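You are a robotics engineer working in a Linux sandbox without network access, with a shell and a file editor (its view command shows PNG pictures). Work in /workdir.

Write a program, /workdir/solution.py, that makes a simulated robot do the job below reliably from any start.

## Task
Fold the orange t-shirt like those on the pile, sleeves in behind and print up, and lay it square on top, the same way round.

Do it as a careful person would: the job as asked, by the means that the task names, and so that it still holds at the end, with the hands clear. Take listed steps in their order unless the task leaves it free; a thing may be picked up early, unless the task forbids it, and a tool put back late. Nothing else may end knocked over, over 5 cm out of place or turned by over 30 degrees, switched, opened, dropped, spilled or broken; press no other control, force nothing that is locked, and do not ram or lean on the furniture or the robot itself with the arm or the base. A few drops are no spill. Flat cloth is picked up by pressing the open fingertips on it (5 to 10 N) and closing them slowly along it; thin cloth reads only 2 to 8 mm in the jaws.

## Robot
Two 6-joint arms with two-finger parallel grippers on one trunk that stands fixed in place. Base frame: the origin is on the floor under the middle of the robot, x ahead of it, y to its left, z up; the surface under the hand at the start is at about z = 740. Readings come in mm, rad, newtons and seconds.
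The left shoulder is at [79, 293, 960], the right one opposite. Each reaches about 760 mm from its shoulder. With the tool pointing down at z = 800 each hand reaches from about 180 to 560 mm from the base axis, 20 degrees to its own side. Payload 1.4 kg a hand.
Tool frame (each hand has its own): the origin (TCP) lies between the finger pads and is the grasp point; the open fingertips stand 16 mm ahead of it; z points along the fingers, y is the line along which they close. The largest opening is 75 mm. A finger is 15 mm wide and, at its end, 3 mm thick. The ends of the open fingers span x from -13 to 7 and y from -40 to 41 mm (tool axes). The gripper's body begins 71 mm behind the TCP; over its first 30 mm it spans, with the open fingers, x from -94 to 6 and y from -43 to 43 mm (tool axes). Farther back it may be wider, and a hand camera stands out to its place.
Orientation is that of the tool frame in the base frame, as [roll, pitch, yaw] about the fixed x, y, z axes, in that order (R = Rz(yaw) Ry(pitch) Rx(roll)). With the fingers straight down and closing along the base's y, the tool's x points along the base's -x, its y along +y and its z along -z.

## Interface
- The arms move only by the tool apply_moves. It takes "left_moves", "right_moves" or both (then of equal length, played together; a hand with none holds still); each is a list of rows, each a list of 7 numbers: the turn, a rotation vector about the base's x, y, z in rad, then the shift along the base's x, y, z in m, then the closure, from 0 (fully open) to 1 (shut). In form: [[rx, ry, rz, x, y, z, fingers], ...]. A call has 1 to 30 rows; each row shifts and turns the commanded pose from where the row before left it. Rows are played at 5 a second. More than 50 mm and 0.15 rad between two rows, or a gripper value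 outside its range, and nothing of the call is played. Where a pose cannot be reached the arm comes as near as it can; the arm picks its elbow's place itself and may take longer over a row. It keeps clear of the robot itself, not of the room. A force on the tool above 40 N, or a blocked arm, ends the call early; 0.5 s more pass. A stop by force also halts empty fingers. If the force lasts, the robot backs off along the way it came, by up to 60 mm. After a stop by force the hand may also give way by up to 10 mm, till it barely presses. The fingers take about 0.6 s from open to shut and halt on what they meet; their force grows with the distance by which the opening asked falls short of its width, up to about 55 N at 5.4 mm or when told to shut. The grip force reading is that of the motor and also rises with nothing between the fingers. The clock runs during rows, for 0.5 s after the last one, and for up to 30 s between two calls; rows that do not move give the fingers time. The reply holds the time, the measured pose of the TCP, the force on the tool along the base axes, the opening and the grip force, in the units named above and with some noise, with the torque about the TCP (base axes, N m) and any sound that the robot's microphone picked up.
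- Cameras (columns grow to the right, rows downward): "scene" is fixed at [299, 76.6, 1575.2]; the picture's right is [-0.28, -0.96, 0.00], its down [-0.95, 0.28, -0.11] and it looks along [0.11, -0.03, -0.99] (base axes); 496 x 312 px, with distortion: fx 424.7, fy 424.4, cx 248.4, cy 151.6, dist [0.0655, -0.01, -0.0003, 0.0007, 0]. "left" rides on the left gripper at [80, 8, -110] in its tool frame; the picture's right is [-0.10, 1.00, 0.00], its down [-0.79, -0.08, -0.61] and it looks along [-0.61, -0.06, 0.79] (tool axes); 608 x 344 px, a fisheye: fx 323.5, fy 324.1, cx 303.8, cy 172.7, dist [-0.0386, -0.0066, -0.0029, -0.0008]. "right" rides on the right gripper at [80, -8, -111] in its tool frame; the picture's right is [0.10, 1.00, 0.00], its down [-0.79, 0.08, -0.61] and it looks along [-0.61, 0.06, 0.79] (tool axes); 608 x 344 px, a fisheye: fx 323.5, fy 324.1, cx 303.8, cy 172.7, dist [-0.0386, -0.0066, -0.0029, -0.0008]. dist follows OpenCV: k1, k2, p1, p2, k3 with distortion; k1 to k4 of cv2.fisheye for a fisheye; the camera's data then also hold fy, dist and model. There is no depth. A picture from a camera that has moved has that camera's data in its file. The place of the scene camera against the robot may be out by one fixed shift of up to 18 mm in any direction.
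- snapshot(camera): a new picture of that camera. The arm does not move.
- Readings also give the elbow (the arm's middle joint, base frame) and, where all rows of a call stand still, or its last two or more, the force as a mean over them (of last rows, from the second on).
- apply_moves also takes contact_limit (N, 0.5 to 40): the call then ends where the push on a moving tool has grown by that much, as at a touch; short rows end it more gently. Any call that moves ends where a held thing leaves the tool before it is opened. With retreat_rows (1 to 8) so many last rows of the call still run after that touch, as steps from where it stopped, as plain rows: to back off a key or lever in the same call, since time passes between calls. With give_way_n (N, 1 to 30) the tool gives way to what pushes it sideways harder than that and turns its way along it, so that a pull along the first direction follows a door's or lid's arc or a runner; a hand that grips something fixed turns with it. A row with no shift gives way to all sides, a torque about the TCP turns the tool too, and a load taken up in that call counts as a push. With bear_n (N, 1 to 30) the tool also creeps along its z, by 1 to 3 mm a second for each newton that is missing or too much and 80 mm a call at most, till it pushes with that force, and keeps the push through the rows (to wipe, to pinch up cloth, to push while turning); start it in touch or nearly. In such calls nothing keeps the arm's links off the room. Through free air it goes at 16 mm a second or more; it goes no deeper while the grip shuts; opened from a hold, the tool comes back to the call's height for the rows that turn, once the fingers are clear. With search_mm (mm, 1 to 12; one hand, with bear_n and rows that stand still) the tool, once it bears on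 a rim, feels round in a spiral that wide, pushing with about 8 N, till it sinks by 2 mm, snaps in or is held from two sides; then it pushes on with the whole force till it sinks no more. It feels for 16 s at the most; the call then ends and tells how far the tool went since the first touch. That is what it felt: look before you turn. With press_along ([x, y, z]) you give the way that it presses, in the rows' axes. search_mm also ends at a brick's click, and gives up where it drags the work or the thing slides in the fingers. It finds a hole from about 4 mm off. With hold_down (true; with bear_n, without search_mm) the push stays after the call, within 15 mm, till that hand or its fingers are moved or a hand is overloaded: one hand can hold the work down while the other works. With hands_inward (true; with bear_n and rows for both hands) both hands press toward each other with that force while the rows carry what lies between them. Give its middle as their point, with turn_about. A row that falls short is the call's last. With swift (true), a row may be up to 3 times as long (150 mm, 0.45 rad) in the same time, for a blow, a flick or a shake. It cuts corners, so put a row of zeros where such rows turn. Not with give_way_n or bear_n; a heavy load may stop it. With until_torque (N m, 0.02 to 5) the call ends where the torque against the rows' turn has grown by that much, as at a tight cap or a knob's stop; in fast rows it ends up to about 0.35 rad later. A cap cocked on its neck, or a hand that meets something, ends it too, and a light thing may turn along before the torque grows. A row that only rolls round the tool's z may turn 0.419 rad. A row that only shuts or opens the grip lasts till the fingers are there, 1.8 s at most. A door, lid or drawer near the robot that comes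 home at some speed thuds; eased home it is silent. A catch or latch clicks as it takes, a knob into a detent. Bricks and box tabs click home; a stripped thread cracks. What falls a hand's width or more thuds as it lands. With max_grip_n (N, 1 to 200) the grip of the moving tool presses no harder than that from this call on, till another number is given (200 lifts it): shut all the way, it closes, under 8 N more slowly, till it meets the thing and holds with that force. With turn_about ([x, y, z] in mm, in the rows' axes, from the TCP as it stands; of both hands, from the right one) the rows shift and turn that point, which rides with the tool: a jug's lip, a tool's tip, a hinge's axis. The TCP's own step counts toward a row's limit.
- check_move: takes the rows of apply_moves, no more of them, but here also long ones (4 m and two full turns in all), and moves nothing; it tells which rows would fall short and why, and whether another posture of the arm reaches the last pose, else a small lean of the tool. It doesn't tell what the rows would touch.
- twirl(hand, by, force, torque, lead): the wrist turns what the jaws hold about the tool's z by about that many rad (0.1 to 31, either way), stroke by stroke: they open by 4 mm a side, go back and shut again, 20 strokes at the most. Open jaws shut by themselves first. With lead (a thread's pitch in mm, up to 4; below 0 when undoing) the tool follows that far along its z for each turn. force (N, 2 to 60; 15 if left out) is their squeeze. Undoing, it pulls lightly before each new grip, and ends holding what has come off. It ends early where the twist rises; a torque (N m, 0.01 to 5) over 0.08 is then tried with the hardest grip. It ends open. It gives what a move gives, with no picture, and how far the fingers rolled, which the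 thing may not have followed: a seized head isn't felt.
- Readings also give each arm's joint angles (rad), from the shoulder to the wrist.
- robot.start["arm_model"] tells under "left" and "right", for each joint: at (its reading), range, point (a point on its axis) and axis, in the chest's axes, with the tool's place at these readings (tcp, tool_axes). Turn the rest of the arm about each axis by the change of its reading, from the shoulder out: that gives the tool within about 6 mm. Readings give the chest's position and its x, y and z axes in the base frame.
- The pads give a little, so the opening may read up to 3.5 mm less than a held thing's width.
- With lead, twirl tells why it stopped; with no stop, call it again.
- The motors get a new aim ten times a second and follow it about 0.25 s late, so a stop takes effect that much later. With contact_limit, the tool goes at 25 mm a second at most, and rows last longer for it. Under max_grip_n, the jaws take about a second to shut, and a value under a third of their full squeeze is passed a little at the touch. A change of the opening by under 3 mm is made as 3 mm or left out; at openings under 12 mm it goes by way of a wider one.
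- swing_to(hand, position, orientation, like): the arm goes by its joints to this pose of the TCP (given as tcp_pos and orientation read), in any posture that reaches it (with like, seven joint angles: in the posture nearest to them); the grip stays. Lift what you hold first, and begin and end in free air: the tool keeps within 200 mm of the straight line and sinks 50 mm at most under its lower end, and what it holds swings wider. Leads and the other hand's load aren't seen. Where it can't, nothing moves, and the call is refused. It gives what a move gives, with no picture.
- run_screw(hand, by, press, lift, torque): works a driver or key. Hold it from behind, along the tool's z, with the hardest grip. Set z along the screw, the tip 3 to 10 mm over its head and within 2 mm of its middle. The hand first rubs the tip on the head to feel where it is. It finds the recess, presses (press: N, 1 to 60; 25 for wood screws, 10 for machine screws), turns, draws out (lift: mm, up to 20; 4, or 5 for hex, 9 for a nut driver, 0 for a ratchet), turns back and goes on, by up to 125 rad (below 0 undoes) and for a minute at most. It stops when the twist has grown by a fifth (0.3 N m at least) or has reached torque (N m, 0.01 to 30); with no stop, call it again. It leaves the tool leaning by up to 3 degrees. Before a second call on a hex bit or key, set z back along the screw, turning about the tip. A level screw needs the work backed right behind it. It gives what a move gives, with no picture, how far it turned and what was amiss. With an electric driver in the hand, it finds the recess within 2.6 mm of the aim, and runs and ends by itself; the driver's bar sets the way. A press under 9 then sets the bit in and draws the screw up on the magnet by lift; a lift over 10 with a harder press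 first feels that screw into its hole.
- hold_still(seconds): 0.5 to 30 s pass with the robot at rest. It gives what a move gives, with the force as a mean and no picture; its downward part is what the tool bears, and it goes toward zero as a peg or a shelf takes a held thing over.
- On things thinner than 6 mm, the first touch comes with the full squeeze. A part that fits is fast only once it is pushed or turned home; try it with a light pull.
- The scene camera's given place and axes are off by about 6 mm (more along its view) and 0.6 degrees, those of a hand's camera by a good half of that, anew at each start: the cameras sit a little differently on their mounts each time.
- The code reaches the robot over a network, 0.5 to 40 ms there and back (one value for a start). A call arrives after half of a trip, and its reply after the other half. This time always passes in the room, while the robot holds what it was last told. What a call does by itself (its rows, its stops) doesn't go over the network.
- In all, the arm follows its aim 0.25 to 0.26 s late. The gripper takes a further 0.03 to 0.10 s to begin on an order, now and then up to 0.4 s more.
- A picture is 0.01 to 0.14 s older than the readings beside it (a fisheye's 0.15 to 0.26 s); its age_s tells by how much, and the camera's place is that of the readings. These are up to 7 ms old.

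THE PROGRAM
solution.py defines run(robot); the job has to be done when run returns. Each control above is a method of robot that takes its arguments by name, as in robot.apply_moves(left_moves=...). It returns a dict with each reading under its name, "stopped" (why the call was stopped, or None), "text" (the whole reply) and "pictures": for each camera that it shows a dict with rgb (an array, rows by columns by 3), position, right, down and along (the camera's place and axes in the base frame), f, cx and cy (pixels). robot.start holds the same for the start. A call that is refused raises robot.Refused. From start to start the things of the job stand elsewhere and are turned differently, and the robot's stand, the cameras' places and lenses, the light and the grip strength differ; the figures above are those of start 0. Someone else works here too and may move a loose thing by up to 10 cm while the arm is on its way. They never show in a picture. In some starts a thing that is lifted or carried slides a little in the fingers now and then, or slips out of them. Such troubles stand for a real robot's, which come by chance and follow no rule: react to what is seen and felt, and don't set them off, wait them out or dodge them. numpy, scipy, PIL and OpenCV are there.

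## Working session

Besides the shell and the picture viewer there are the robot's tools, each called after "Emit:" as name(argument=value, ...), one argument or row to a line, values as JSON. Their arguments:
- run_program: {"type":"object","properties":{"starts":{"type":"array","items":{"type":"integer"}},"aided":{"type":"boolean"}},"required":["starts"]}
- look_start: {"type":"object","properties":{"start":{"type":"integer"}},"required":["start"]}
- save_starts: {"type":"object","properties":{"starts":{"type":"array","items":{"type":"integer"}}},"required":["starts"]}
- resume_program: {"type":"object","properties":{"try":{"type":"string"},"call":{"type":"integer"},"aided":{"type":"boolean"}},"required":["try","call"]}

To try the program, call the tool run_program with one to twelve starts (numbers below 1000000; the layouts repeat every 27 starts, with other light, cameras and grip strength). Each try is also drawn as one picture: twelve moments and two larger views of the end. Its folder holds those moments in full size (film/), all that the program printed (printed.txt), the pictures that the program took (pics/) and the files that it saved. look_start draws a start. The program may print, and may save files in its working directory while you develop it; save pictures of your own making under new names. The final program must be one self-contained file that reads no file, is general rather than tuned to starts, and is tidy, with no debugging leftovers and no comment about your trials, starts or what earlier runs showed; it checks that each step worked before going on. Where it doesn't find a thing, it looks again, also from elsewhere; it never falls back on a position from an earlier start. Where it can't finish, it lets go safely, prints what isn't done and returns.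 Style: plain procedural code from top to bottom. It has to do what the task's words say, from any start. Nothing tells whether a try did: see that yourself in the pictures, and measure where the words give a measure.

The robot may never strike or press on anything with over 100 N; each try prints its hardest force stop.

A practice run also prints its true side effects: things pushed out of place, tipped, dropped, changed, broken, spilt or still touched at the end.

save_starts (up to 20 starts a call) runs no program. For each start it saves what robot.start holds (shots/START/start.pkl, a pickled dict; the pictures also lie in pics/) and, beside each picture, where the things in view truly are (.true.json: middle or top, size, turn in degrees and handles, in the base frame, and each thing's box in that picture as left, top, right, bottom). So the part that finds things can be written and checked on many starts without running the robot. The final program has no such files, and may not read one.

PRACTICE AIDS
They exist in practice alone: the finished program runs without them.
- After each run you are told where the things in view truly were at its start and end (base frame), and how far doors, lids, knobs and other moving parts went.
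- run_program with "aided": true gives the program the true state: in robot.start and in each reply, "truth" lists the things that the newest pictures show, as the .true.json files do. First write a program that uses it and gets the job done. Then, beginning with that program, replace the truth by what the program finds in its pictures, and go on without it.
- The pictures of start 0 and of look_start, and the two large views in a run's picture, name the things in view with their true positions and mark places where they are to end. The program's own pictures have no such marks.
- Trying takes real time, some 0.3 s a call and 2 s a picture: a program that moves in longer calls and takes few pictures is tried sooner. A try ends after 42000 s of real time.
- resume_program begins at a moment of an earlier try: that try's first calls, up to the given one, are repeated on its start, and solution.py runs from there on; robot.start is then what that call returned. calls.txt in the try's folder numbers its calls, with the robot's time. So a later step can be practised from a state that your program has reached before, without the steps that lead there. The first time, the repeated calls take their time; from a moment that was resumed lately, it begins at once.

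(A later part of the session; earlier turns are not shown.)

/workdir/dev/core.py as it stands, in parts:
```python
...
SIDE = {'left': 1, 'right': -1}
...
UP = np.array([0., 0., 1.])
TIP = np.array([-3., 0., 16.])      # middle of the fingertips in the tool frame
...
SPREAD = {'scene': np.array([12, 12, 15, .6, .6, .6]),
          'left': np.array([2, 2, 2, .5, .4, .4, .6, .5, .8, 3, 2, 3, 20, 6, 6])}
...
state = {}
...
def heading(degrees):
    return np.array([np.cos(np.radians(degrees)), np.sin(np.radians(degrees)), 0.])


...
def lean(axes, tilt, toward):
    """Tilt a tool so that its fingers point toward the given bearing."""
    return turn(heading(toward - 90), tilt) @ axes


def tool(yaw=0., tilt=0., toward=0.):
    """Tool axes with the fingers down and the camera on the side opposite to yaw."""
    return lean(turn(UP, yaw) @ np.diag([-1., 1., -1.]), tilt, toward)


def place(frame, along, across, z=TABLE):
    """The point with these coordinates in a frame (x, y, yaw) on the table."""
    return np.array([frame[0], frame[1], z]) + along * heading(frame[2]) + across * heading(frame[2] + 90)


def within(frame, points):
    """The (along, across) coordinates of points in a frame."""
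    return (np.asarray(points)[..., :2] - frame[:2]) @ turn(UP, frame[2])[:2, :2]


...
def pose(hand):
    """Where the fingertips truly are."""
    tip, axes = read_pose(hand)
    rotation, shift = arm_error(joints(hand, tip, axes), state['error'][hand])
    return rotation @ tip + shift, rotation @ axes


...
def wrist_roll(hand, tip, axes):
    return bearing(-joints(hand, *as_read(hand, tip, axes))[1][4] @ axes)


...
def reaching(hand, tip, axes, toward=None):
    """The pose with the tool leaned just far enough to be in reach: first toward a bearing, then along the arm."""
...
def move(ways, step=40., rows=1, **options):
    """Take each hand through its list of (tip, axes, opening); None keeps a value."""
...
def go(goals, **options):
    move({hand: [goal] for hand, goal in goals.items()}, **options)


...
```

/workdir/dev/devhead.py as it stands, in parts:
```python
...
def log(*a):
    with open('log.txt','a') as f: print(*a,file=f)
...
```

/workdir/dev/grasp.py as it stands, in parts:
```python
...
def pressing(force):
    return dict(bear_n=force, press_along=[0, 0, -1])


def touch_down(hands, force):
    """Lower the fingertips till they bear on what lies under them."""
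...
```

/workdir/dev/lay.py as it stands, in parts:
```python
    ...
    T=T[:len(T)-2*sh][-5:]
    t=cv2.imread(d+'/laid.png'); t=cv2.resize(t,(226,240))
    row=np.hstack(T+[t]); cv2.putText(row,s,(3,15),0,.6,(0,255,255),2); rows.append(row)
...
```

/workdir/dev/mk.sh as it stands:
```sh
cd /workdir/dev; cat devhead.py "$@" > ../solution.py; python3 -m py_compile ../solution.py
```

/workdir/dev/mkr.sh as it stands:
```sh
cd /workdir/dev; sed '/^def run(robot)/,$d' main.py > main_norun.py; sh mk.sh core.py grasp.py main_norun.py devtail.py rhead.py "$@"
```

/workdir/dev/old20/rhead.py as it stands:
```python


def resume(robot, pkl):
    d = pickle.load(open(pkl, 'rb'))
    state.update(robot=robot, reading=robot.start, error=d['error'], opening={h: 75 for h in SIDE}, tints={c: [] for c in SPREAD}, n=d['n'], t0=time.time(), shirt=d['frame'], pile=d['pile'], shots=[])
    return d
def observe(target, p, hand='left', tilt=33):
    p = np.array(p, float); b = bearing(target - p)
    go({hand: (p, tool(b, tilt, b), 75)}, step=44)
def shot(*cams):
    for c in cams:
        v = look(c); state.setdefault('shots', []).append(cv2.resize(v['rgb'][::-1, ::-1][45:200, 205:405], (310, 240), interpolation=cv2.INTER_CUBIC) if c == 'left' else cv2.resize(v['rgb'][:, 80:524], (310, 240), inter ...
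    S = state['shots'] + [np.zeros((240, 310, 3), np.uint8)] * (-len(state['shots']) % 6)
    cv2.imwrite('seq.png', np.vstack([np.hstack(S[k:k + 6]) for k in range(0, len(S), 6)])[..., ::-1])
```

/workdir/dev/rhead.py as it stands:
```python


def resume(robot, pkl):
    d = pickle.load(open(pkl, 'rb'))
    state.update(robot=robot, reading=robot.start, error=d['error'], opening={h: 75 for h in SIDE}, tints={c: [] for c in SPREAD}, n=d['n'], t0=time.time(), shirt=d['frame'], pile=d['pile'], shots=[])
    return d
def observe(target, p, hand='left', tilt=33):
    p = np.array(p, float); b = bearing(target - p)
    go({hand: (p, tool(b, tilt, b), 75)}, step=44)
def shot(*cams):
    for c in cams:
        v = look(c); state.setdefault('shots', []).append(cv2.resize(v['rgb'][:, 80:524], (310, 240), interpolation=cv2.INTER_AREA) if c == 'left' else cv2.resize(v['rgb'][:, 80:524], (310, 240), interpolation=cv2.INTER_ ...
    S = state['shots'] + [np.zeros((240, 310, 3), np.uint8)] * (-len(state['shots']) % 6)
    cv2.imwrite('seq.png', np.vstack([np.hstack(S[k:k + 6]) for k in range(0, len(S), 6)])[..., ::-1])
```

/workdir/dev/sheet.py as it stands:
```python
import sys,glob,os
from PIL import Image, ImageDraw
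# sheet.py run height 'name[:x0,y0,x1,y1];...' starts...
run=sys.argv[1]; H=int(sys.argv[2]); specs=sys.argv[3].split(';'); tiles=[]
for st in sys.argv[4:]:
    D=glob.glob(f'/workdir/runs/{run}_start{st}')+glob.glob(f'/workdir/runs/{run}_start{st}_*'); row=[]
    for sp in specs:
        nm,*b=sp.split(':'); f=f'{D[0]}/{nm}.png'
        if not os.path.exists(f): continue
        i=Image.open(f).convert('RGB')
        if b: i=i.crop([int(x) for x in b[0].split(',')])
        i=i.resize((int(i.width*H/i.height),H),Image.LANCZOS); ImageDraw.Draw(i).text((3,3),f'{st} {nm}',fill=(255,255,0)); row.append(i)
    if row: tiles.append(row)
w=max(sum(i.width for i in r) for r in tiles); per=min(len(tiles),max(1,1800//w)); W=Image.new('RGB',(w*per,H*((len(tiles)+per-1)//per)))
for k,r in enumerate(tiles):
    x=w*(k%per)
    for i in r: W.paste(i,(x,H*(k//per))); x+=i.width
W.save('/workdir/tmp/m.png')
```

View /workdir/tmp/m2.png

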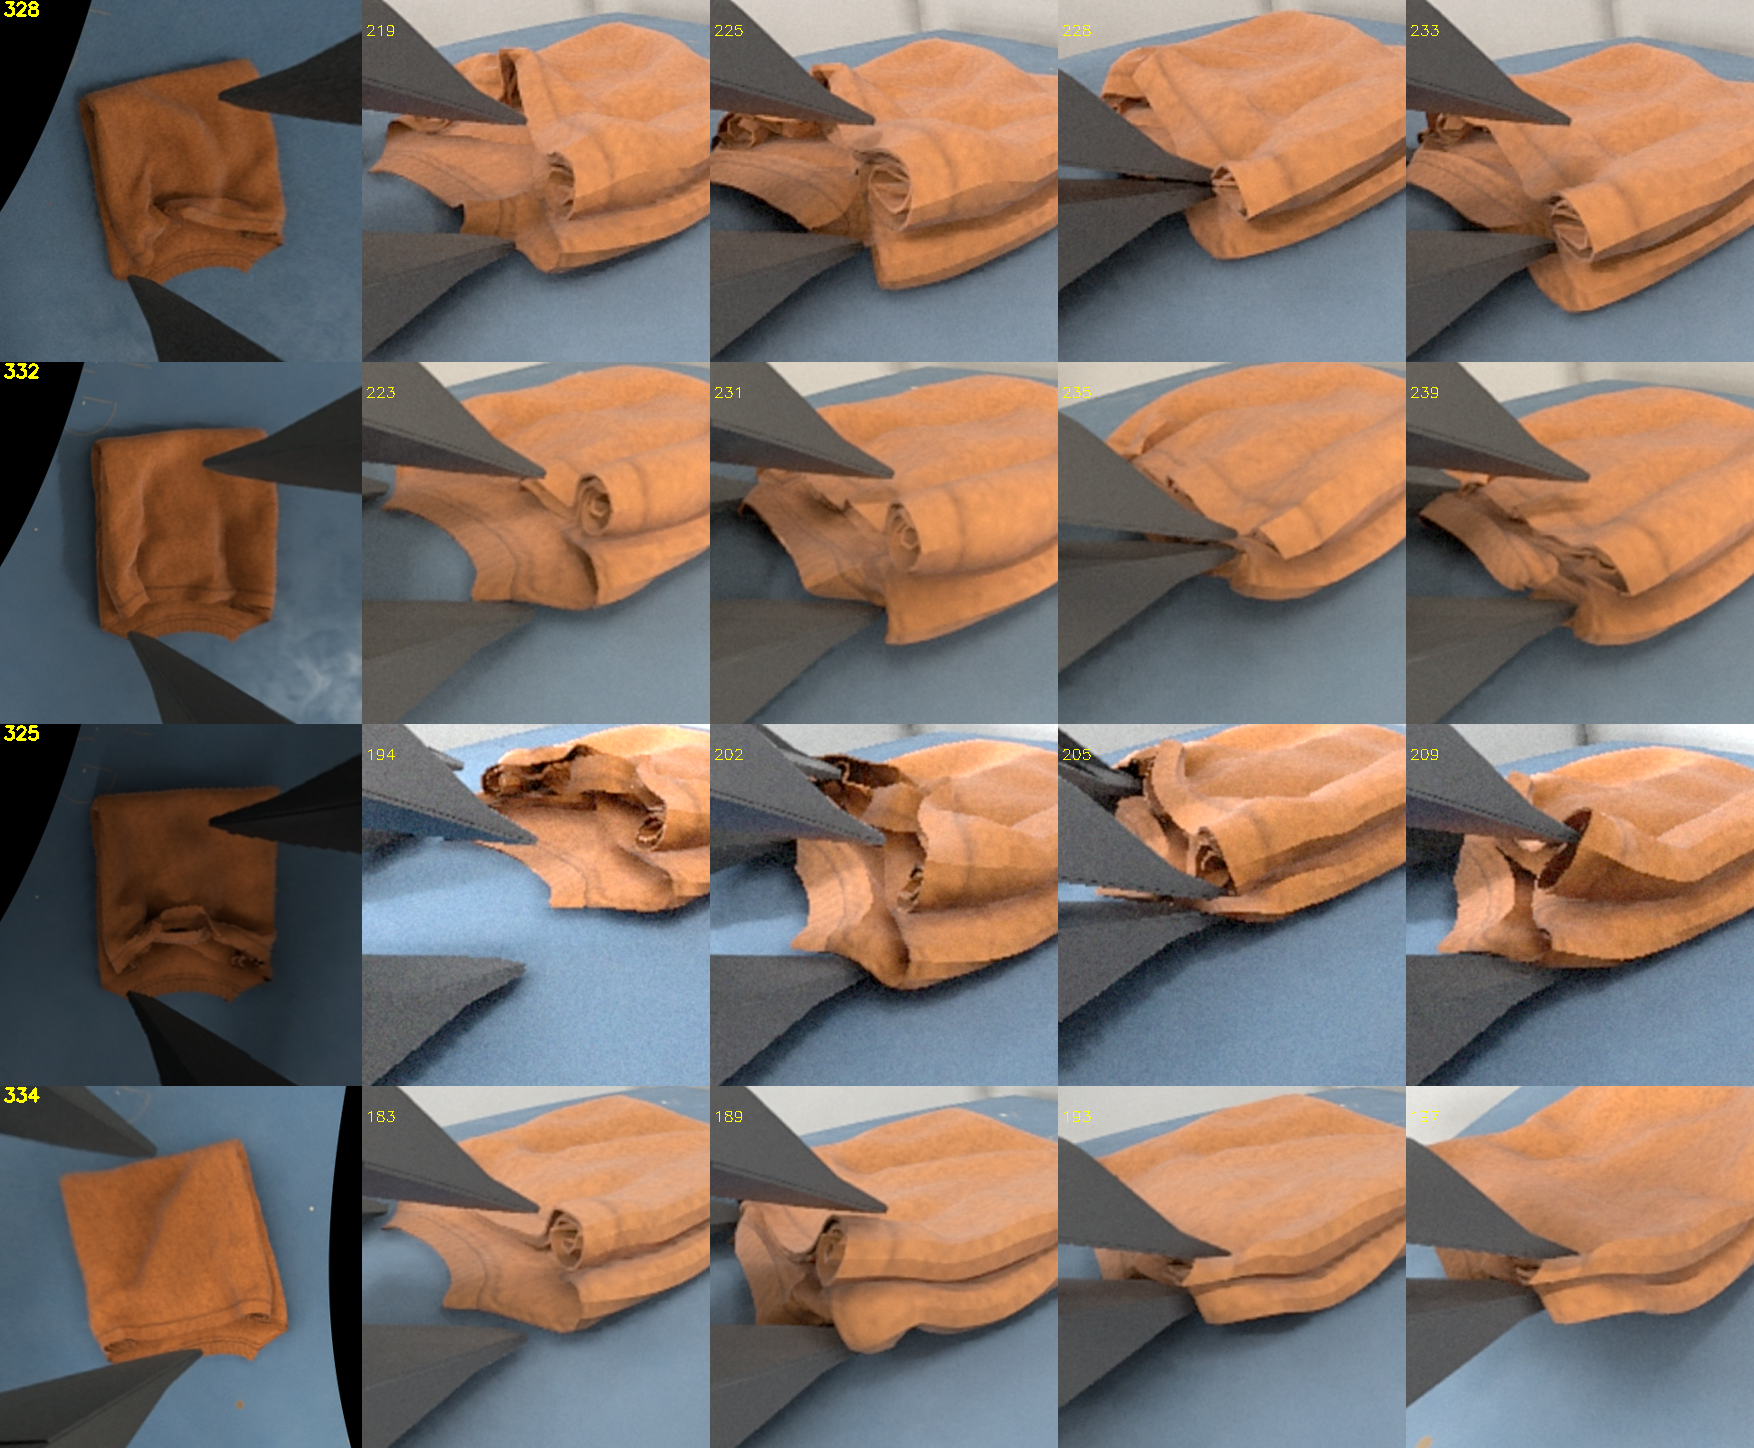

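View /workdir/tmp/m.png

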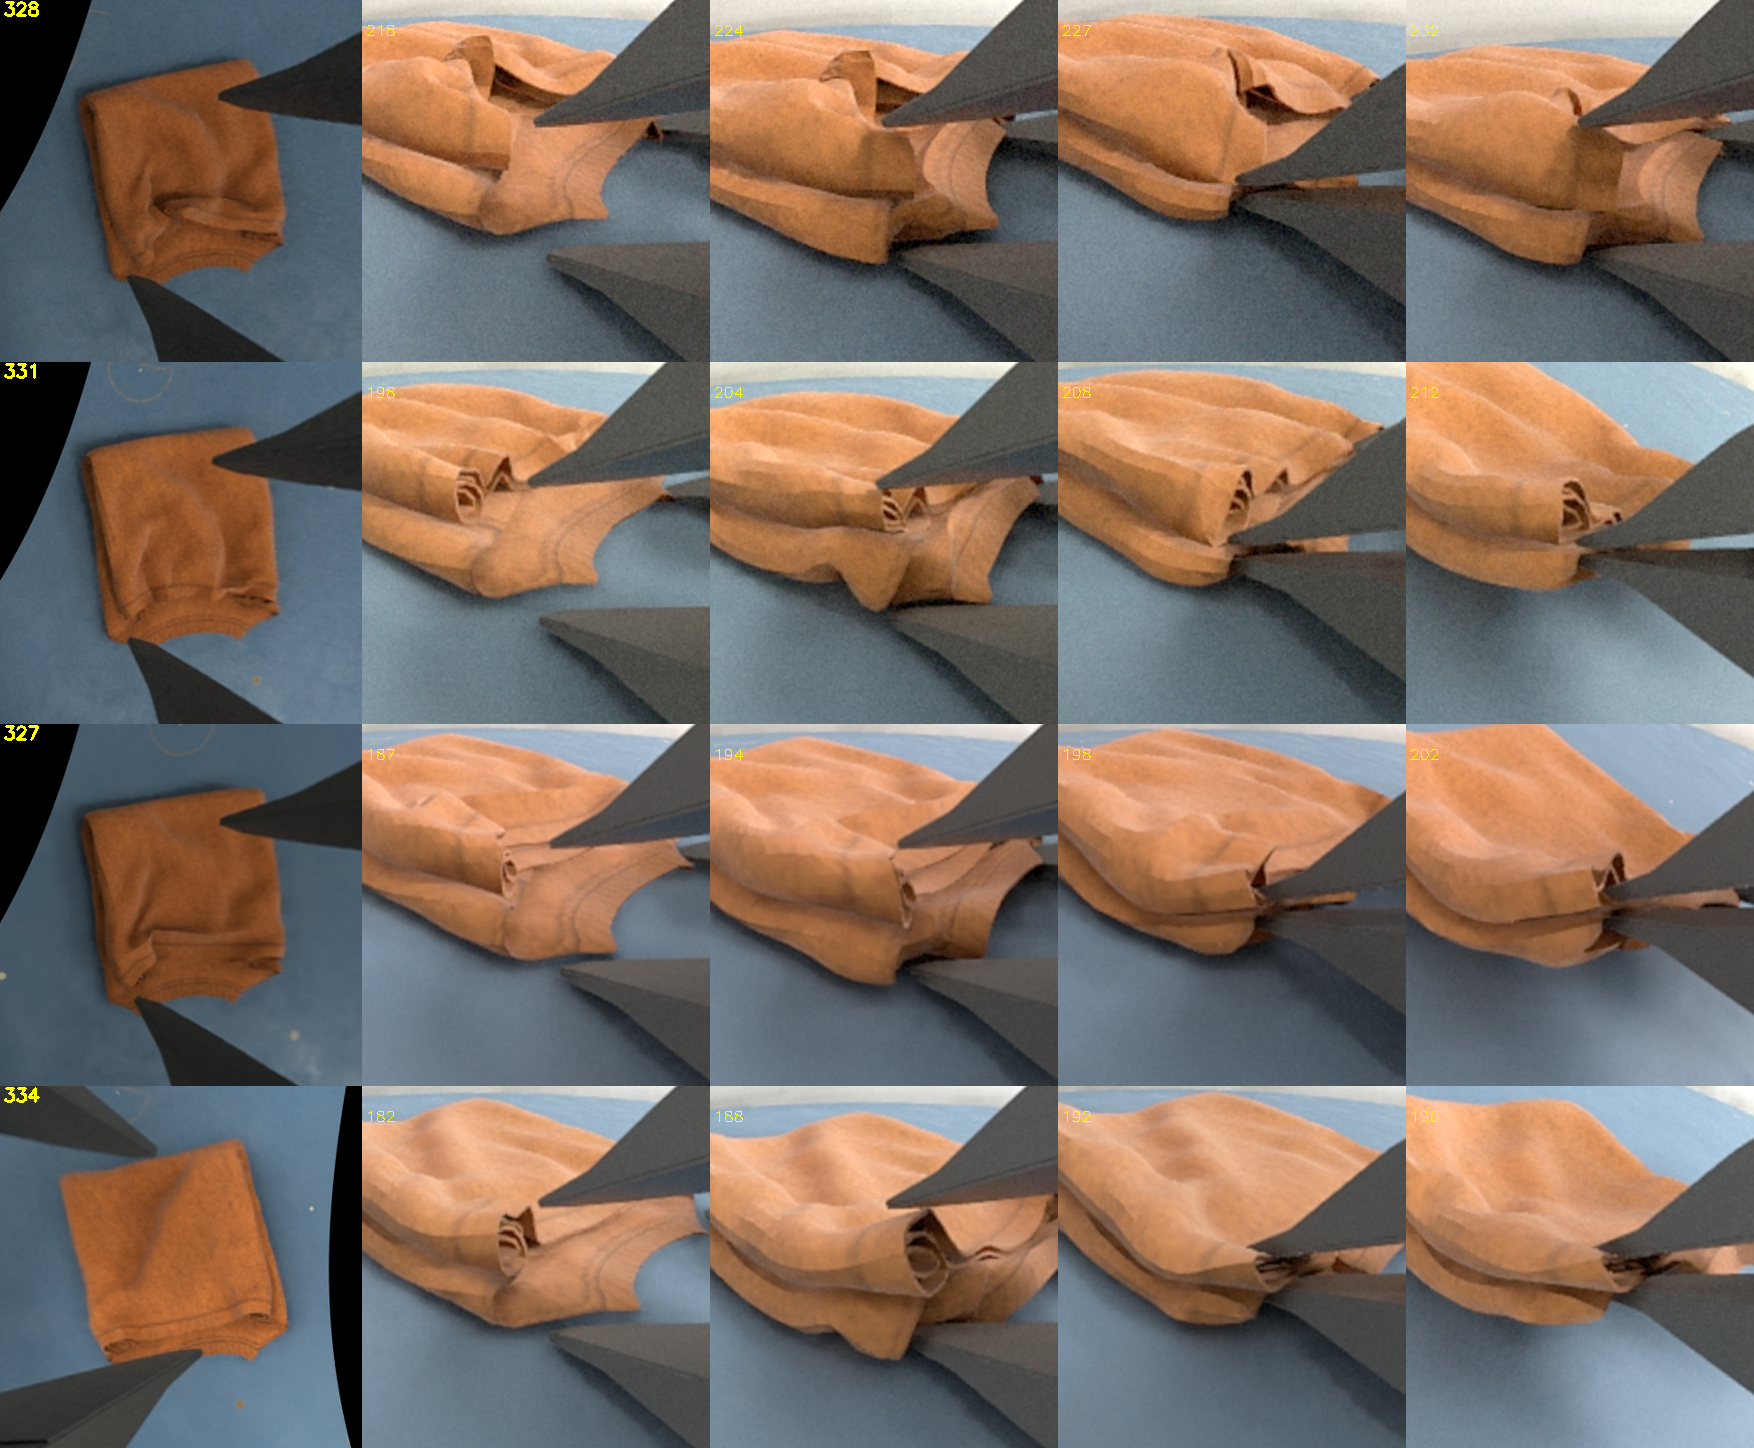

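```bash
cd /workdir/dev; ls -lt --time-style=+%d_%H:%M *.py | awk '{print $6,$7,$5}' | head -90 | column -c 200; ls /workdir/runs | awk -F_ '{print $1}' | uniq -c | awk '{printf "%s:%s ",$2,$1}'; ls /workdir; ls /workdir/*.md /workdir/dev/*.md /workdir/dev/*.txt 2>/dev/null
```

```text
002:1 003:1 004:3 005:6 006:6 007:10 008:10 009:12 010:12 011:12 012:12 013:12 014:12 015:12 016:1 017:1 018:12 019:1 020:1 021:1 022:1 023:1 024:1 025:12 026:12 027:1 028:1 029:1 030:1 031:1 032:1 033:1 034:1 035:12 036:12 037:12 038:12 039:12 040:12 041:12 __pycache__
dev
pics
runs
shots
solution.py
start0
tmpbash: column: command not found
```

```bash
cd /workdir/dev; ls -lt --time-style=+%d_%H:%M *.py | awk '{printf "%s %s; ", $6,$7}'; echo; for r in 013 014 015 018 025 026 035; do f=$(ls -d /workdir/runs/${r}_start* | head -1)/solution.py; echo "== $r $(stat -c %y $f | cut -c9-16) $(grep '^def ' $f | sed 's/def //; s/(.*//' | tail -22 | tr '\n' ' ')"; done
```

```text
30_12:23 gap.py; 30_12:22 cl2.py; 30_10:25 grasp.py; 30_10:25 core.py; 30_10:25 t_sight.py; 30_10:25 dry.py; 30_10:25 devtail.py; 30_10:25 main.py; 30_10:23 shz.py; 30_10:23 pm.py; 30_10:22 t_dark.py; 30_10:22 sv.py; 30_10:21 sight.py; 30_10:21 hemgrip.py; 30_10:20 layq.py; 30_09:21 hem4.py; 30_09:20 hem3.py; 30_09:20 hem2.py; 30_09:04 t_sp.py; 30_09:04 ctraj.py; 30_09:02 clz.py; 30_06:54 t_lean.py; 30_06:51 cl.py; 30_04:52 lay.py; 30_00:06 fake.py; 29_23:29 main_norun.py; 29_23:17 big.py; 29_21:53 sq.py; 29_21:36 half.py; 29_21:04 e17.py; 29_19:44 hem.py; 29_18:11 strips.py; 29_17:54 rhead.py; 29_17:54 dryr.py; 29_17:54 e16.py; 29_17:43 e15.py; 29_17:36 e14.py; 29_17:14 e13.py; 29_17:09 piles.py; 29_16:58 e12.py; 29_16:56 tr.py; 29_16:55 seq.py; 29_16:39 e11.py; 29_16:38 aft.py; 29_15:55 e10.py; 29_14:44 offl.py; 29_14:43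 t_wb.py; 29_14:42 ends.py; 29_14:07 obs.py; 29_13:31 devhead.py; 29_13:22 t_sc.py; 29_13:21 t_fl.py; 29_13:20 t_x.py; 29_13:19 t_len.py; 29_12:43 dry9.py; 29_12:43 e9.py; 29_12:42 t_pile.py; 29_12:42 pile.py; 29_12:40 fitL.py; 29_12:40 tedge.py; 29_12:32 stack.py; 29_11:50 e8.py; 29_11:48 dry8.py; 29_11:48 grasp_old.py; 29_11:44 zoom.py; 29_11:39 sheet.py; 29_10:57 e7.py; 29_10:53 crop.py; 29_10:53 gr.py; 29_10:53 steps.py; 29_10:38 e6.py; 29_10:37 t_survey.py; 29_10:34 tips.py; 29_10:33 tab.py; 29_10:32 cal6.py; 29_10:31 cal5.py; 29_10:30 cal4.py; 29_10:29 cal3.py; 29_10:28 cal2.py; 29_10:28 cal1.py; 29_10:22 e5.py; 29_10:22 lib1.py; 29_10:20 fit1.py; 29_10:20 vis.py; 29_10:08 e4.py; 29_10:06 fitbody2.py; 29_10:05 fitbody.py; 29_10:05 ik.py; 29_10:02 e3.py; 29_10:02 cam.py; 29_09:59 e2.py; 29_09:57 mont.py; 29_09:53 e1.py; 29_09:53 lib0.py; 29_09:53 kin.py; 
== 013 29 14:13 look_at look_over check_unmoved holds scoop arc carry lay_down survey find_pile sticking_out fold_side fold_half trail towing roll_over way_round take_to_pile run variants watch final 
== 014 29 14:46 check_unmoved holds scoop arc carry lay_down survey find_pile sticking_out fold_side fold_half trail towing roll_over way_round find_packet take_to_pile check_pile run variants watch final 
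== 015 29 15:35 look_over check_unmoved holds scoop arc carry lay_down survey find_pile sticking_out fold_side fold_half find_packet turn_over way_round towing take_to_pile check_pile run variants watch final 
== 018 29 15:58 look_over check_unmoved holds scoop arc carry lay_down survey find_pile sticking_out fold_side fold_half find_packet turn_over way_round towing take_to_pile check_pile run variants watch final 
== 025 29 18:18 shove survey find_pile sticking_out find_shirt turn_in fold_side fold_half find_packet turn_round push_pile fetch_pile lay_on_pile return_pile check_pile run variants watch final resume observe shot 
== 026 29 19:48 lay_down slide shove survey find_pile sticking_out fold_side fold_half find_packet turn_round push_pile fetch_pile lay_on_pile return_pile check_pile run variants watch final resume observe shot 
== 035 30 00:10 shove survey find_pile sticking_out fold_side find_corner turning fold_half find_packet turn_round push_pile fetch_pile lay_on_pile return_pile check_pile run variants watch final resume observe shot 
```

```bash
cd /workdir/runs; f=$(ls -d 026_start* | head -1)/solution.py; sed -n '/^def lay_on_pile/,/^def return_pile/p' $f | grep -v '#DEV' | head -70; grep -n '^DEPTH\|^[A-Z_, ]* = ' $f | tail -5; sed -n '/^def variants/,/^def watch/p' $f
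```

```text
def lay_on_pile():
    """Lift the packet by both corners of its open end till it hangs, and lay it out on the pile with the print up."""
    length, width, views = find_packet()
    packet, pile = state['shirt'], state['pile']
    away = wrapped(packet[2] + 180)

    def facing(side, direction):
        return tool(direction - 90 * side, 24, direction - 90 * side)

    grasps = {}
    for hand, side in SIDE.items():
        point = place(packet, length - 40, -side * width / 2)
        beyond = edge_offset(views, point, away + 90 * side, PACKET) or 0
        point = place(packet, length, -side * (width / 2 + beyond - 18))
        grasps[hand] = point, [packet[2]], lean(facing(side, away), 11, away)
    tips = scoop(grasps, PACKET, INSET, views[-1], INSET + 22)[1]

    ways = {}
    for hand, side in SIDE.items():
        along, across = within(packet, tips[hand])
        across = side * max(abs(across) + 2, 62)
        hanging = PILE_TOP + along + 30
        stations = [tips[hand] + UP * 26, place(packet, along / 2, -across, hanging),
                    place(pile, -28, across, hanging), place(pile, along, across, PILE_TOP + 36)]
        path = np.vstack([np.linspace(a, b, 13)[1:] for a, b in zip(stations, stations[1:])])
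        directions = np.interp(np.arange(len(path)), [11, 23], [away, pile[2]])
        ways[hand] = [(tip, facing(side, direction)) for tip, direction in zip(path, directions)]
    for part in slice(0, 12), slice(12, 24):
        carry({hand: way[part] for hand, way in ways.items()})
    lay_down({hand: way[32:] for hand, way in ways.items()}, heading(pile[2]), 45)
    park()


def return_pile():
54:HALF_FOLDED = np.array([(3, 45), (14, 82), (50, 88), (207, 91), (224, 48), (214, 14)], float)
55:SHIRT, FOLDED = (np.vstack([half * [1, -1], half[::-1]]) for half in (HALF_SHIRT, HALF_FOLDED))
58:SPREAD = {'scene': np.array([12, 12, 15, .6, .6, .6]),
649:INSET = 30
974:    S = state['shots'] + [np.zeros((240, 310, 3), np.uint8)] * (-len(state['shots']) % 6)
def variants(robot):
    global HEM_FOLD, INSET
    st=layout(robot); HEM_FOLD,INSET={0:(384,28),4:(384,28),9:(384,28),1:(384,36),7:(384,36),13:(384,36),3:(398,28),6:(398,28),11:(398,28),8:(398,36),10:(398,36),12:(398,36)}[st]
    state.update(n=0, t0=time.time(), shots=[]); log('LAYOUT',st,HEM_FOLD,INSET)
def watch(pile):
```

```bash
cd /workdir/dev; cat e17.py; ls -d /workdir/runs/0{27,28,29,30,31,32,33,34}_*; S=$(ls -d /workdir/runs/026_start* | sed 's/.*start//' | tr '\n' ' '); echo $S; ls /workdir/runs/026_start$(echo $S | cut -d' ' -f1); python3 sheet.py 026 290 'turned:0,0,400,400;laid' $S
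```

```text
def run(robot):
    d = resume(robot, '/workdir/runs/026_start163/turned.pkl')
    state['home'] = d['home']
    turn_round()
    lay_on_pile()
/workdir/runs/027_start163
/workdir/runs/028_start163
/workdir/runs/029_start163
/workdir/runs/030_start163
/workdir/runs/031_start163
/workdir/runs/032_start163
/workdir/runs/033_start163
/workdir/runs/034_start163
162 163 165 166 168 169 170 171 172 173 174 175
calls.txt
film
film.png
final.png
half.pkl
laid.png
log.txt
packet.png
pics
printed.txt
seq.png
sides.pkl
solution.py
step1.png
step2.png
strip.png
turned.pkl
turned.png
```

View /workdir/tmp/m.png

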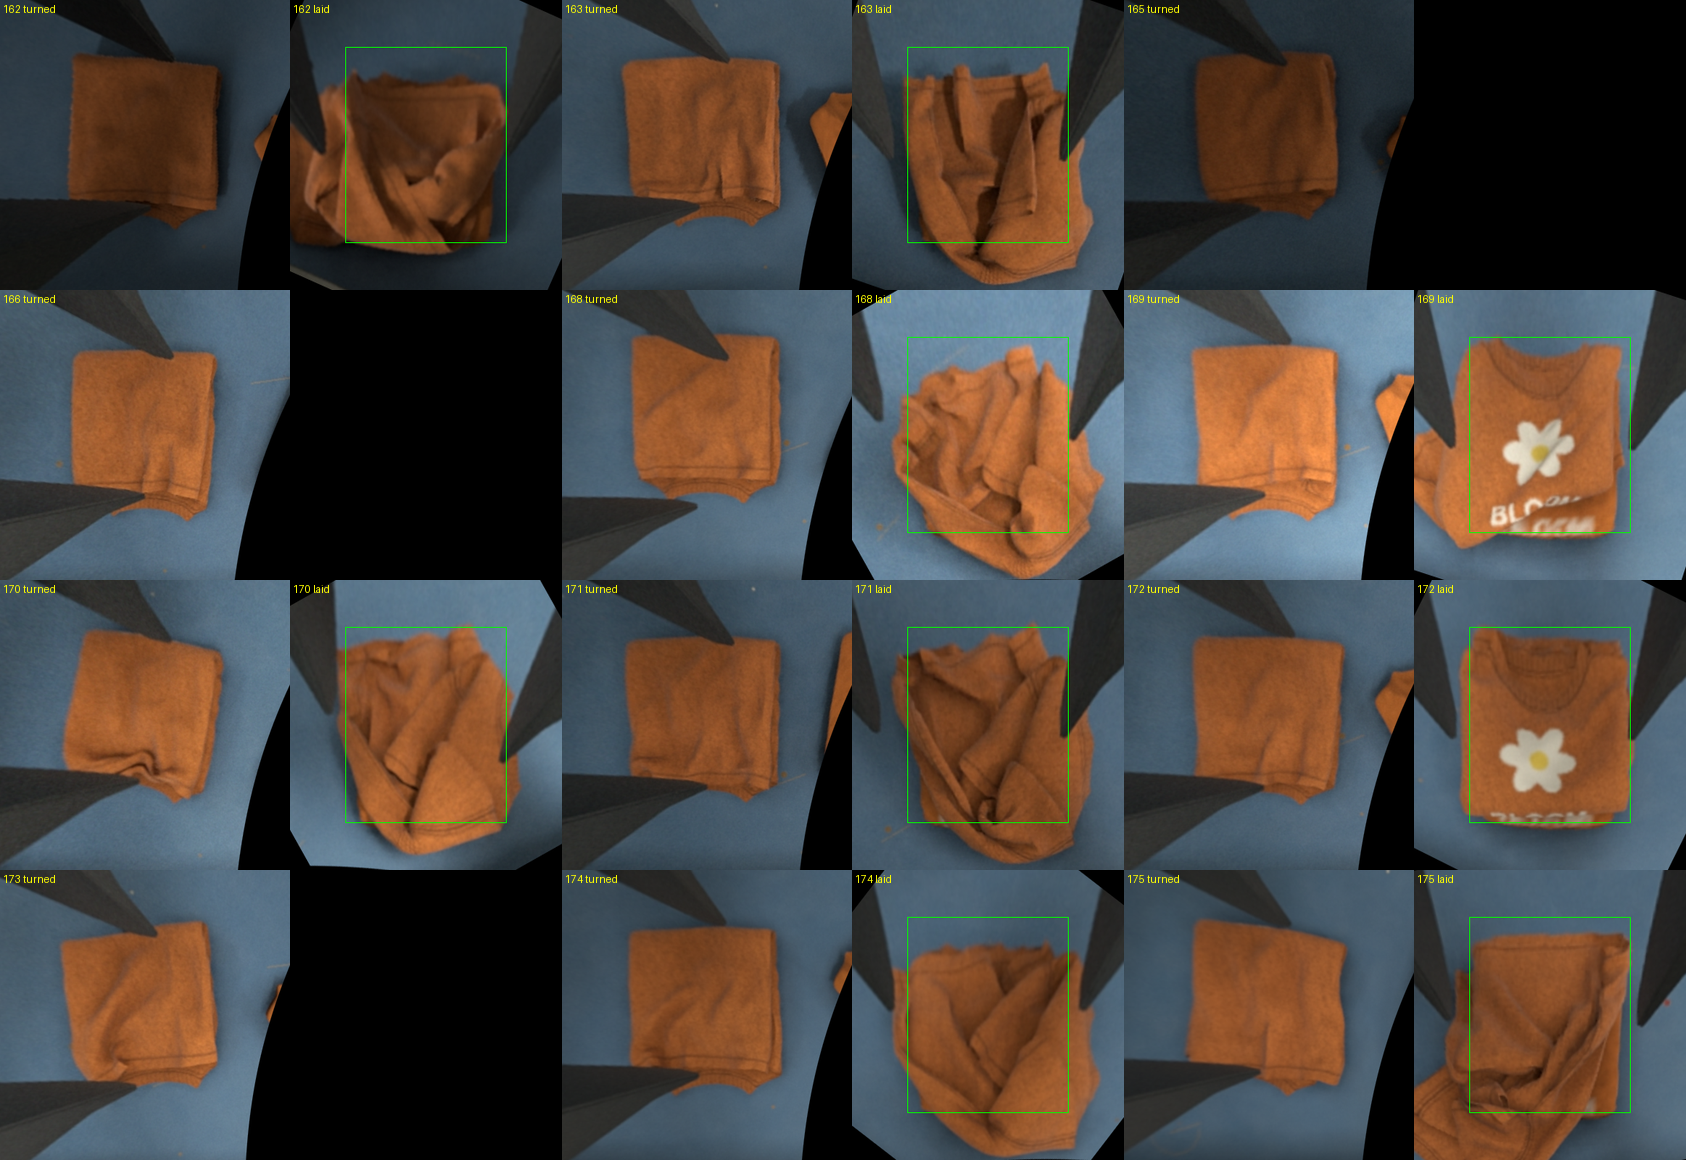

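```bash
cd /workdir/runs; for r in 027 028 029 030 031 032 033 034; do f=${r}_start163; echo "== $r $(stat -c %y $f/solution.py | cut -c9-16) $(grep -h '^DEPTH\|^INSET\|^LEAN' $f/solution.py | cut -c1-150)"; grep -h 'held\|RESULT' $f/log.txt | tr '\n' ';' | cut -c1-330; echo; done; for r in 027 028; do sed -n '/^def lay_on_pile/,/ways = {}/p' ${r}_start163/solution.py | tail -16; done; for r in 035 036 037 038; do echo == $r; f=$(ls -d ${r}_start* | head -1); grep -h '^DEPTH\|^HEM_FOLD' $f/solution.py | cut -c1-170; sed -n '/^def variants/,/state.update/p' $f/solution.py | sed -n 2,3p | cut -c1-300; done
```

```text
== 027 29 21:08 INSET, LEAN, OPEN = 42, 38, 62
   held left 20 12.0;   held right 20 11.2;RESULT corners [[21, 91], [19, -99], [228, -88], [221, 104]] own [[201, 70], [218, -74], [96, 25], [86, -9]] neck [213.   3.] top 823.0;

== 028 29 21:44 INSET, LEAN, OPEN, BACK, DROP = 55, 38, 74, 8, 36
   held left 23 4.2;   held right 27 7.3;RESULT corners [[-29, 49], [-10, -115], [202, -82], [194, 111]] own [[185, 73], [189, -68], [66, 34], [72, -33]] neck [  79. -105.] top 827.0;

== 029 29 21:54 INSET, LEAN, OPEN, BACK, DROP, UNDER = 56, 42, 48, 8, 36, 32
   held left 50 3.4;   held right 52 7.5;RESULT corners [[-29, 36], [39, -128], [220, -75], [188, 96]] own [[174, 55], [203, -67], [59, 4], [88, -56]] neck [114. -95.] top 826.0;

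== 030 29 22:30 INSET, LEAN, OPEN, BACK, DROP, UNDER = 48, 48, 44, 8, 36, 32

== 031 29 22:41 INSET, LEAN, OPEN, BACK, DROP, UNDER = 48, 48, 44, 8, 36, 32
   held left 74 8.3;   held right 48 6.8;RESULT corners [[-10, 79], [2, -110], [207, -87], [196, 93]] own [[183, 51], [200, -75], [78, 22], [86, -38]] neck [181.  -4.] top 822.0;

== 032 29 23:06 DEPTH, LEAN, OPEN, BACK, DROP = 8, 56, 38, 4, 28
   held left 42 8.1;   held right 39 8.3;RESULT corners [[15, 92], [5, -106], [206, -96], [199, 94]] own [[194, 64], [204, -81], [101, 27], [83, -26]] neck [192.   3.] top 819.0;

== 033 29 23:19 DEPTH, LEAN, ASIDE, CLOSE, BACK, DROP, SPREAD_OUT = 8, 56, 15, 16, 2, 28, 3
   held left [ 38. -20.] 8.1;   held right [34. 25.] 6.8;RESULT corners [[15, 71], [10, -113], [199, -131], [189, 118]] own [[193, 97], [200, -123], [152, -1], [119, -38]] neck [212. -12.] top 826.0;

== 034 29 23:30 DEPTH, LEAN, ASIDE, CLOSE, BACK, DROP, SPREAD_OUT = 8, 56, 8, 14, 2, 28, 3
   held left [ 32. -13.] 7.3;   held right [26. 21.] 8.6;RESULT corners [[12, 77], [15, -113], [216, -104], [206, 101]] own [[204, 66], [212, -86], [98, 8], [97, -28]] neck [208.  -1.] top 819.0;

def lay_on_pile():
    """Lift the packet by both corners of its open end till it hangs, and lay it out on the pile with the print up."""
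    length, width, views = find_packet()
    packet, pile = state['shirt'], state['pile']
    away = wrapped(packet[2] + 180)
    grasps = {}
    for hand, side in SIDE.items():
        corner, edges = find_corner(views, place(packet, length - 12, -side * width / 2), away, side, PACKET)
        yaw = free_yaw(hand, corner, away - 125 * side, 108)
        grasps[hand] = corner, edges, lean(tool(yaw, 12, yaw), LEAN, yaw + 90 * side)
    tips = scoop(grasps, PACKET, INSET, views[-1], OPEN)[1]

    ways = {}
def lay_on_pile():
    """Lift the packet by both corners of its open end till it hangs, and lay it out on the pile with the print up."""
    length, width, views = find_packet()
    packet, pile = state['shirt'], state['pile']
    away = wrapped(packet[2] + 180)
    grasps = {}
    for hand, side in SIDE.items():
        corner, edges = find_corner(views, place(packet, length - 12, -side * width / 2), away, side, PACKET)
        yaw = free_yaw(hand, corner, away - 125 * side, 108)
        grasps[hand] = corner, edges, lean(tool(yaw, 12, yaw), LEAN, yaw + 90 * side)
    tips = scoop(grasps, PACKET, INSET, views[-1], (OPEN, 28, 0))[1]

    ways = {}
== 035
HEM_FOLD = 390.                     # how far along the shirt its hem is carried
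DEPTH, LEAN, ASIDE, CLOSE, BACK, DROP, SPREAD_OUT = 8, 56, 8, 14, 2, 28, 3
    global HEM_FOLD, LEAN, SPREAD_OUT
    st=layout(robot); HEM_FOLD,LEAN,SPREAD_OUT={0:(376,56,0),4:(376,60,2),9:(376,56,2),1:(376,60,0),7:(376,56,0),13:(376,60,2),3:(388,56,0),6:(388,60,2),11:(388,56,2),8:(388,60,0),10:(388,56,0),12:(388,60,2)}[st]
== 036
HEM_FOLD = 390.                     # how far along the shirt its hem is carried
DEPTH, LEAN, ASIDE, CLOSE, BACK, DROP, SPREAD_OUT, ALL_LAYERS, RISE = 28, 61, 16, 14, -4, 28, 2, 4, .2
    global HEM_FOLD, ASIDE
    st=layout(robot); HEM_FOLD,ASIDE={0:(380,14),4:(380,18),9:(368,14),1:(368,18),7:(368,14),13:(368,18),3:(380,14),6:(368,18),11:(368,14),8:(368,18),10:(380,14),12:(380,18)}[st]
== 037
HEM_FOLD = 374.                     # how far along the shirt its hem is carried
DEPTH, LEAN, ASIDE, CLOSE, BACK, DROP, SPREAD_OUT, ALL_LAYERS, RISE = 26, 59, 12, 14, -1, 28, 2, 3.5, .2
    global LEAN, ASIDE
    st=layout(robot); LEAN,ASIDE={0:(58,11),4:(58,15),9:(60,11),1:(60,15),7:(60,11),13:(60,15),3:(58,11),6:(60,15),11:(60,11),8:(58,15),10:(58,11),12:(58,15)}[st]
== 038
HEM_FOLD = 374.                     # how far along the shirt its hem is carried
DEPTH, LEAN, ASIDE, CLOSE, HELD, DROP, ALL_LAYERS, RISE, TOUCH = 26, 60, 12, 14, 174, 28, 3.5, .3, 4
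    global TOUCH, DROP
    st=layout(robot); TOUCH,DROP={0:(6,28),4:(6,34),9:(3,28),1:(3,34),7:(3,28),13:(3,34),3:(6,28),6:(3,34),11:(3,28),8:(6,34),10:(6,28),12:(6,34)}[st]
```

```bash
cd /workdir/dev; python3 - <<'E'
import cv2,numpy as np,glob,os
T=[]
for r in '027 031 032 034'.split():
    d=f'/workdir/runs/{r}_start163'
    t=cv2.imread(d+'/laid.png'); t=cv2.resize(t,(440,468),interpolation=cv2.INTER_CUBIC); cv2.putText(t,r,(3,15),0,.6,(0,255,255),2); T.append(t)
s=cv2.imread('/workdir/runs/027_start163/seq.png'); s=cv2.resize(s,(1760,int(s.shape[0]*1760/s.shape[1])))
cv2.imwrite('/workdir/tmp/m.png',np.vstack([np.hstack(T),s]))
E
```

```text
(no output)
```

View /workdir/tmp/m.png

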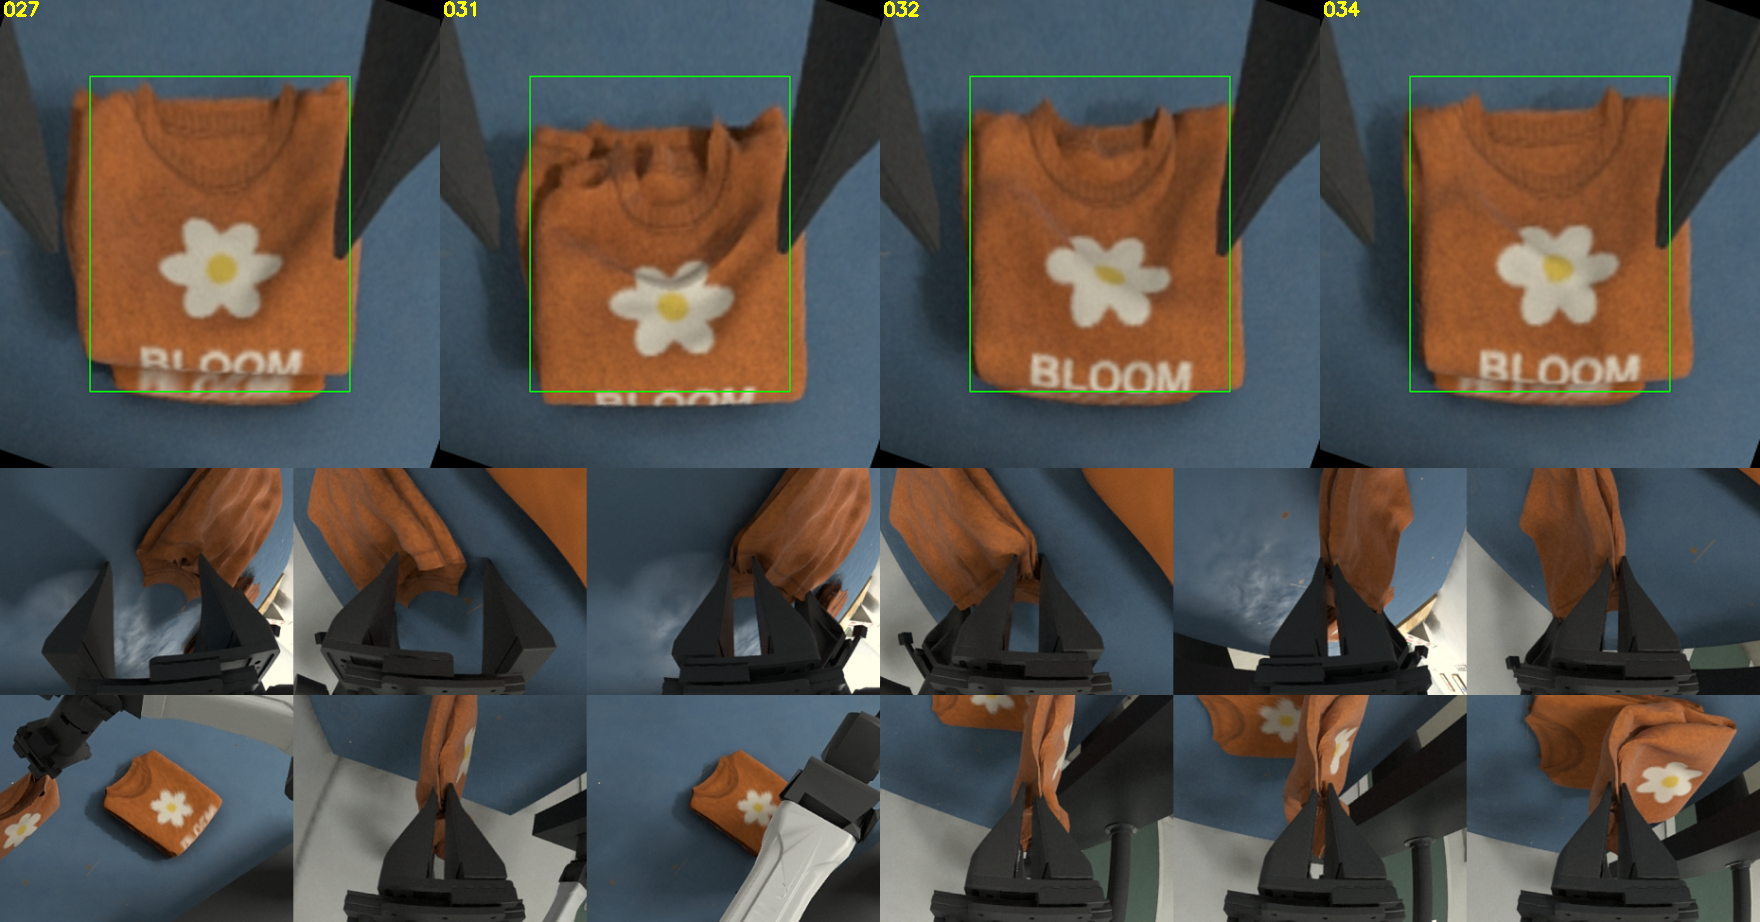

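```bash
cd /workdir/dev; mkdir -p old41; cp core.py grasp.py main.py devtail.py old41/; cat > t_low.py <<'E'
exec(open('devhead.py').read()); exec(open('core.py').read())
state['error']={n:np.zeros(len(s)) for n,s in SPREAD.items()}
for spot in ((606,238),(590,230),(580,220)):
  away=9; fr=np.r_[spot[0],spot[1],away]
  for toe,sl,tilt in ((10,18,30),(20,12,34),(30,6,40),(28,0,55)):
    out=[]
    P={}
    for hand,side in SIDE.items():
        toward=away-toe*side; yaw=toward-90*side
        ax=lean(tool(yaw,sl,yaw),tilt,toward)
        tip=place(fr,-100+46+6,side*65,746)
        a2=reaching(hand,tip,ax)[1]
        a3=reaching(hand,tip+UP*100-30*heading(away),ax)[1]
        ang=lambda a:np.degrees(Rotation.from_matrix(a@ax.T).magnitude())
        box_=np.array([(x,y,z) for x in(-94,6) for y in(-43,43) for z in(-71,-101)],float)
        inner=(side*within(fr,tip+(box_-TIP)@a2.T)[:,1]).min()
        out.append(f"{hand} extra {ang(a2):.0f}/{ang(a3):.0f} roll {wrist_roll(hand,tip,a2):.0f} ytilt {np.degrees(np.arcsin(abs(a2[2,1]))):.0f} xtilt {np.degrees(np.arcsin(a2[2,0])):.0f} inner {inner:.0f}")
    print(spot,toe,sl,tilt,' | '.join(out))
E
python3 t_low.py
```

```text
(606, 238) 10 18 30 left extra 0/0 roll -93 ytilt 30 xtilt -16 inner 9 | right extra 12/8 roll 68 ytilt 41 xtilt -18 inner 23
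(606, 238) 20 12 34 left extra 0/0 roll -101 ytilt 34 xtilt -10 inner 6 | right extra 10/5 roll 77 ytilt 44 xtilt -11 inner 17
(606, 238) 30 6 40 left extra 0/0 roll -109 ytilt 40 xtilt -5 inner 9 | right extra 4/0 roll 85 ytilt 44 xtilt -5 inner 13
(606, 238) 28 0 55 left extra 0/0 roll -102 ytilt 55 xtilt -0 inner 7 | right extra 0/0 roll 83 ytilt 55 xtilt 0 inner 7
(590, 230) 10 18 30 left extra 0/0 roll -92 ytilt 30 xtilt -16 inner 9 | right extra 7/4 roll 68 ytilt 36 xtilt -17 inner 17
(590, 230) 20 12 34 left extra 0/0 roll -100 ytilt 34 xtilt -10 inner 6 | right extra 5/1 roll 76 ytilt 39 xtilt -11 inner 11
(590, 230) 30 6 40 left extra 0/0 roll -108 ytilt 40 xtilt -5 inner 9 | right extra 0/0 roll 85 ytilt 40 xtilt -5 inner 9
(590, 230) 28 0 55 left extra 0/0 roll -101 ytilt 55 xtilt -0 inner 7 | right extra 0/0 roll 83 ytilt 55 xtilt 0 inner 7
(580, 220) 10 18 30 left extra 0/0 roll -90 ytilt 30 xtilt -16 inner 9 | right extra 3/0 roll 68 ytilt 33 xtilt -16 inner 13
(580, 220) 20 12 34 left extra 0/0 roll -99 ytilt 34 xtilt -10 inner 6 | right extra 1/0 roll 76 ytilt 35 xtilt -10 inner 7
(580, 220) 30 6 40 left extra 0/0 roll -107 ytilt 40 xtilt -5 inner 9 | right extra 0/0 roll 85 ytilt 40 xtilt -5 inner 9
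(580, 220) 28 0 55 left extra 0/0 roll -100 ytilt 55 xtilt -0 inner 7 | right extra 0/0 roll 83 ytilt 55 xtilt 0 inner 7
```

```bash
cd /workdir/dev; cat > e18.py <<'E'


def run(robot):
    state.update(robot=robot, reading=robot.start, folded=[], tints={camera: [] for camera in SPREAD},
                 opening={hand: robot.start[hand + '_opening'] for hand in SIDE}, n=0, t0=time.time(), shots=[])
    state['error'] = {name: np.zeros(len(spread)) for name, spread in SPREAD.items()}
    F = lambda: log('    F', [state['reading'][h + '_ft_force'] for h in SIDE])
    away = 9; fr = np.r_[606, 258, away]
    first = True
    for toe, sl, tilt, op, force in (10, 18, 30, 75, 4), (30, 6, 40, 70, 4), (10, 18, 30, 75, 0):
        log('VARIANT', toe, sl, tilt, force)
        G, lower = {}, {}
        for hand, side in SIDE.items():
            toward = away - toe * side; yaw = toward - 90 * side
            tip = place(fr, -48, side * 65, 746)
            axes = reaching(hand, tip, lean(tool(yaw, sl, yaw), tilt, toward))[1]
            lower[hand] = -op / 2 * axes[:, 1] * np.sign(axes[2, 1])
            G[hand] = tip + lower[hand] * [1, 1, -1], axes
        go({h: (G[h][0] + UP * 100, G[h][1], op) for h in SIDE}, step=44)
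        if first:
            go({h: (pose(h)[0] - UP * 40, None, 12) for h in SIDE}, rows=10, **pressing(2)); F()
            go({h: (G[h][0] + UP * 100, G[h][1], op) for h in SIDE}, step=44, rows=4)
            first = False
        go({h: (G[h][0] + UP * 16, G[h][1], op) for h in SIDE}, step=24)
        touch_down(SIDE, 4); F()
        share = 1 - 12 / op
        try:
            move({h: [(pose(h)[0] + lower[h] * [-share, -share, share], None, 12)] for h in SIDE}, rows=8, **(pressing(force) if force else {})); F()
        except Trouble as t:
            log(t)
        touch_down(SIDE, 4); F()
        go({h: (pose(h)[0] + UP * 40, None, None) for h in SIDE})
E
sh mkr.sh e18.py
```

```text
(no output)
```

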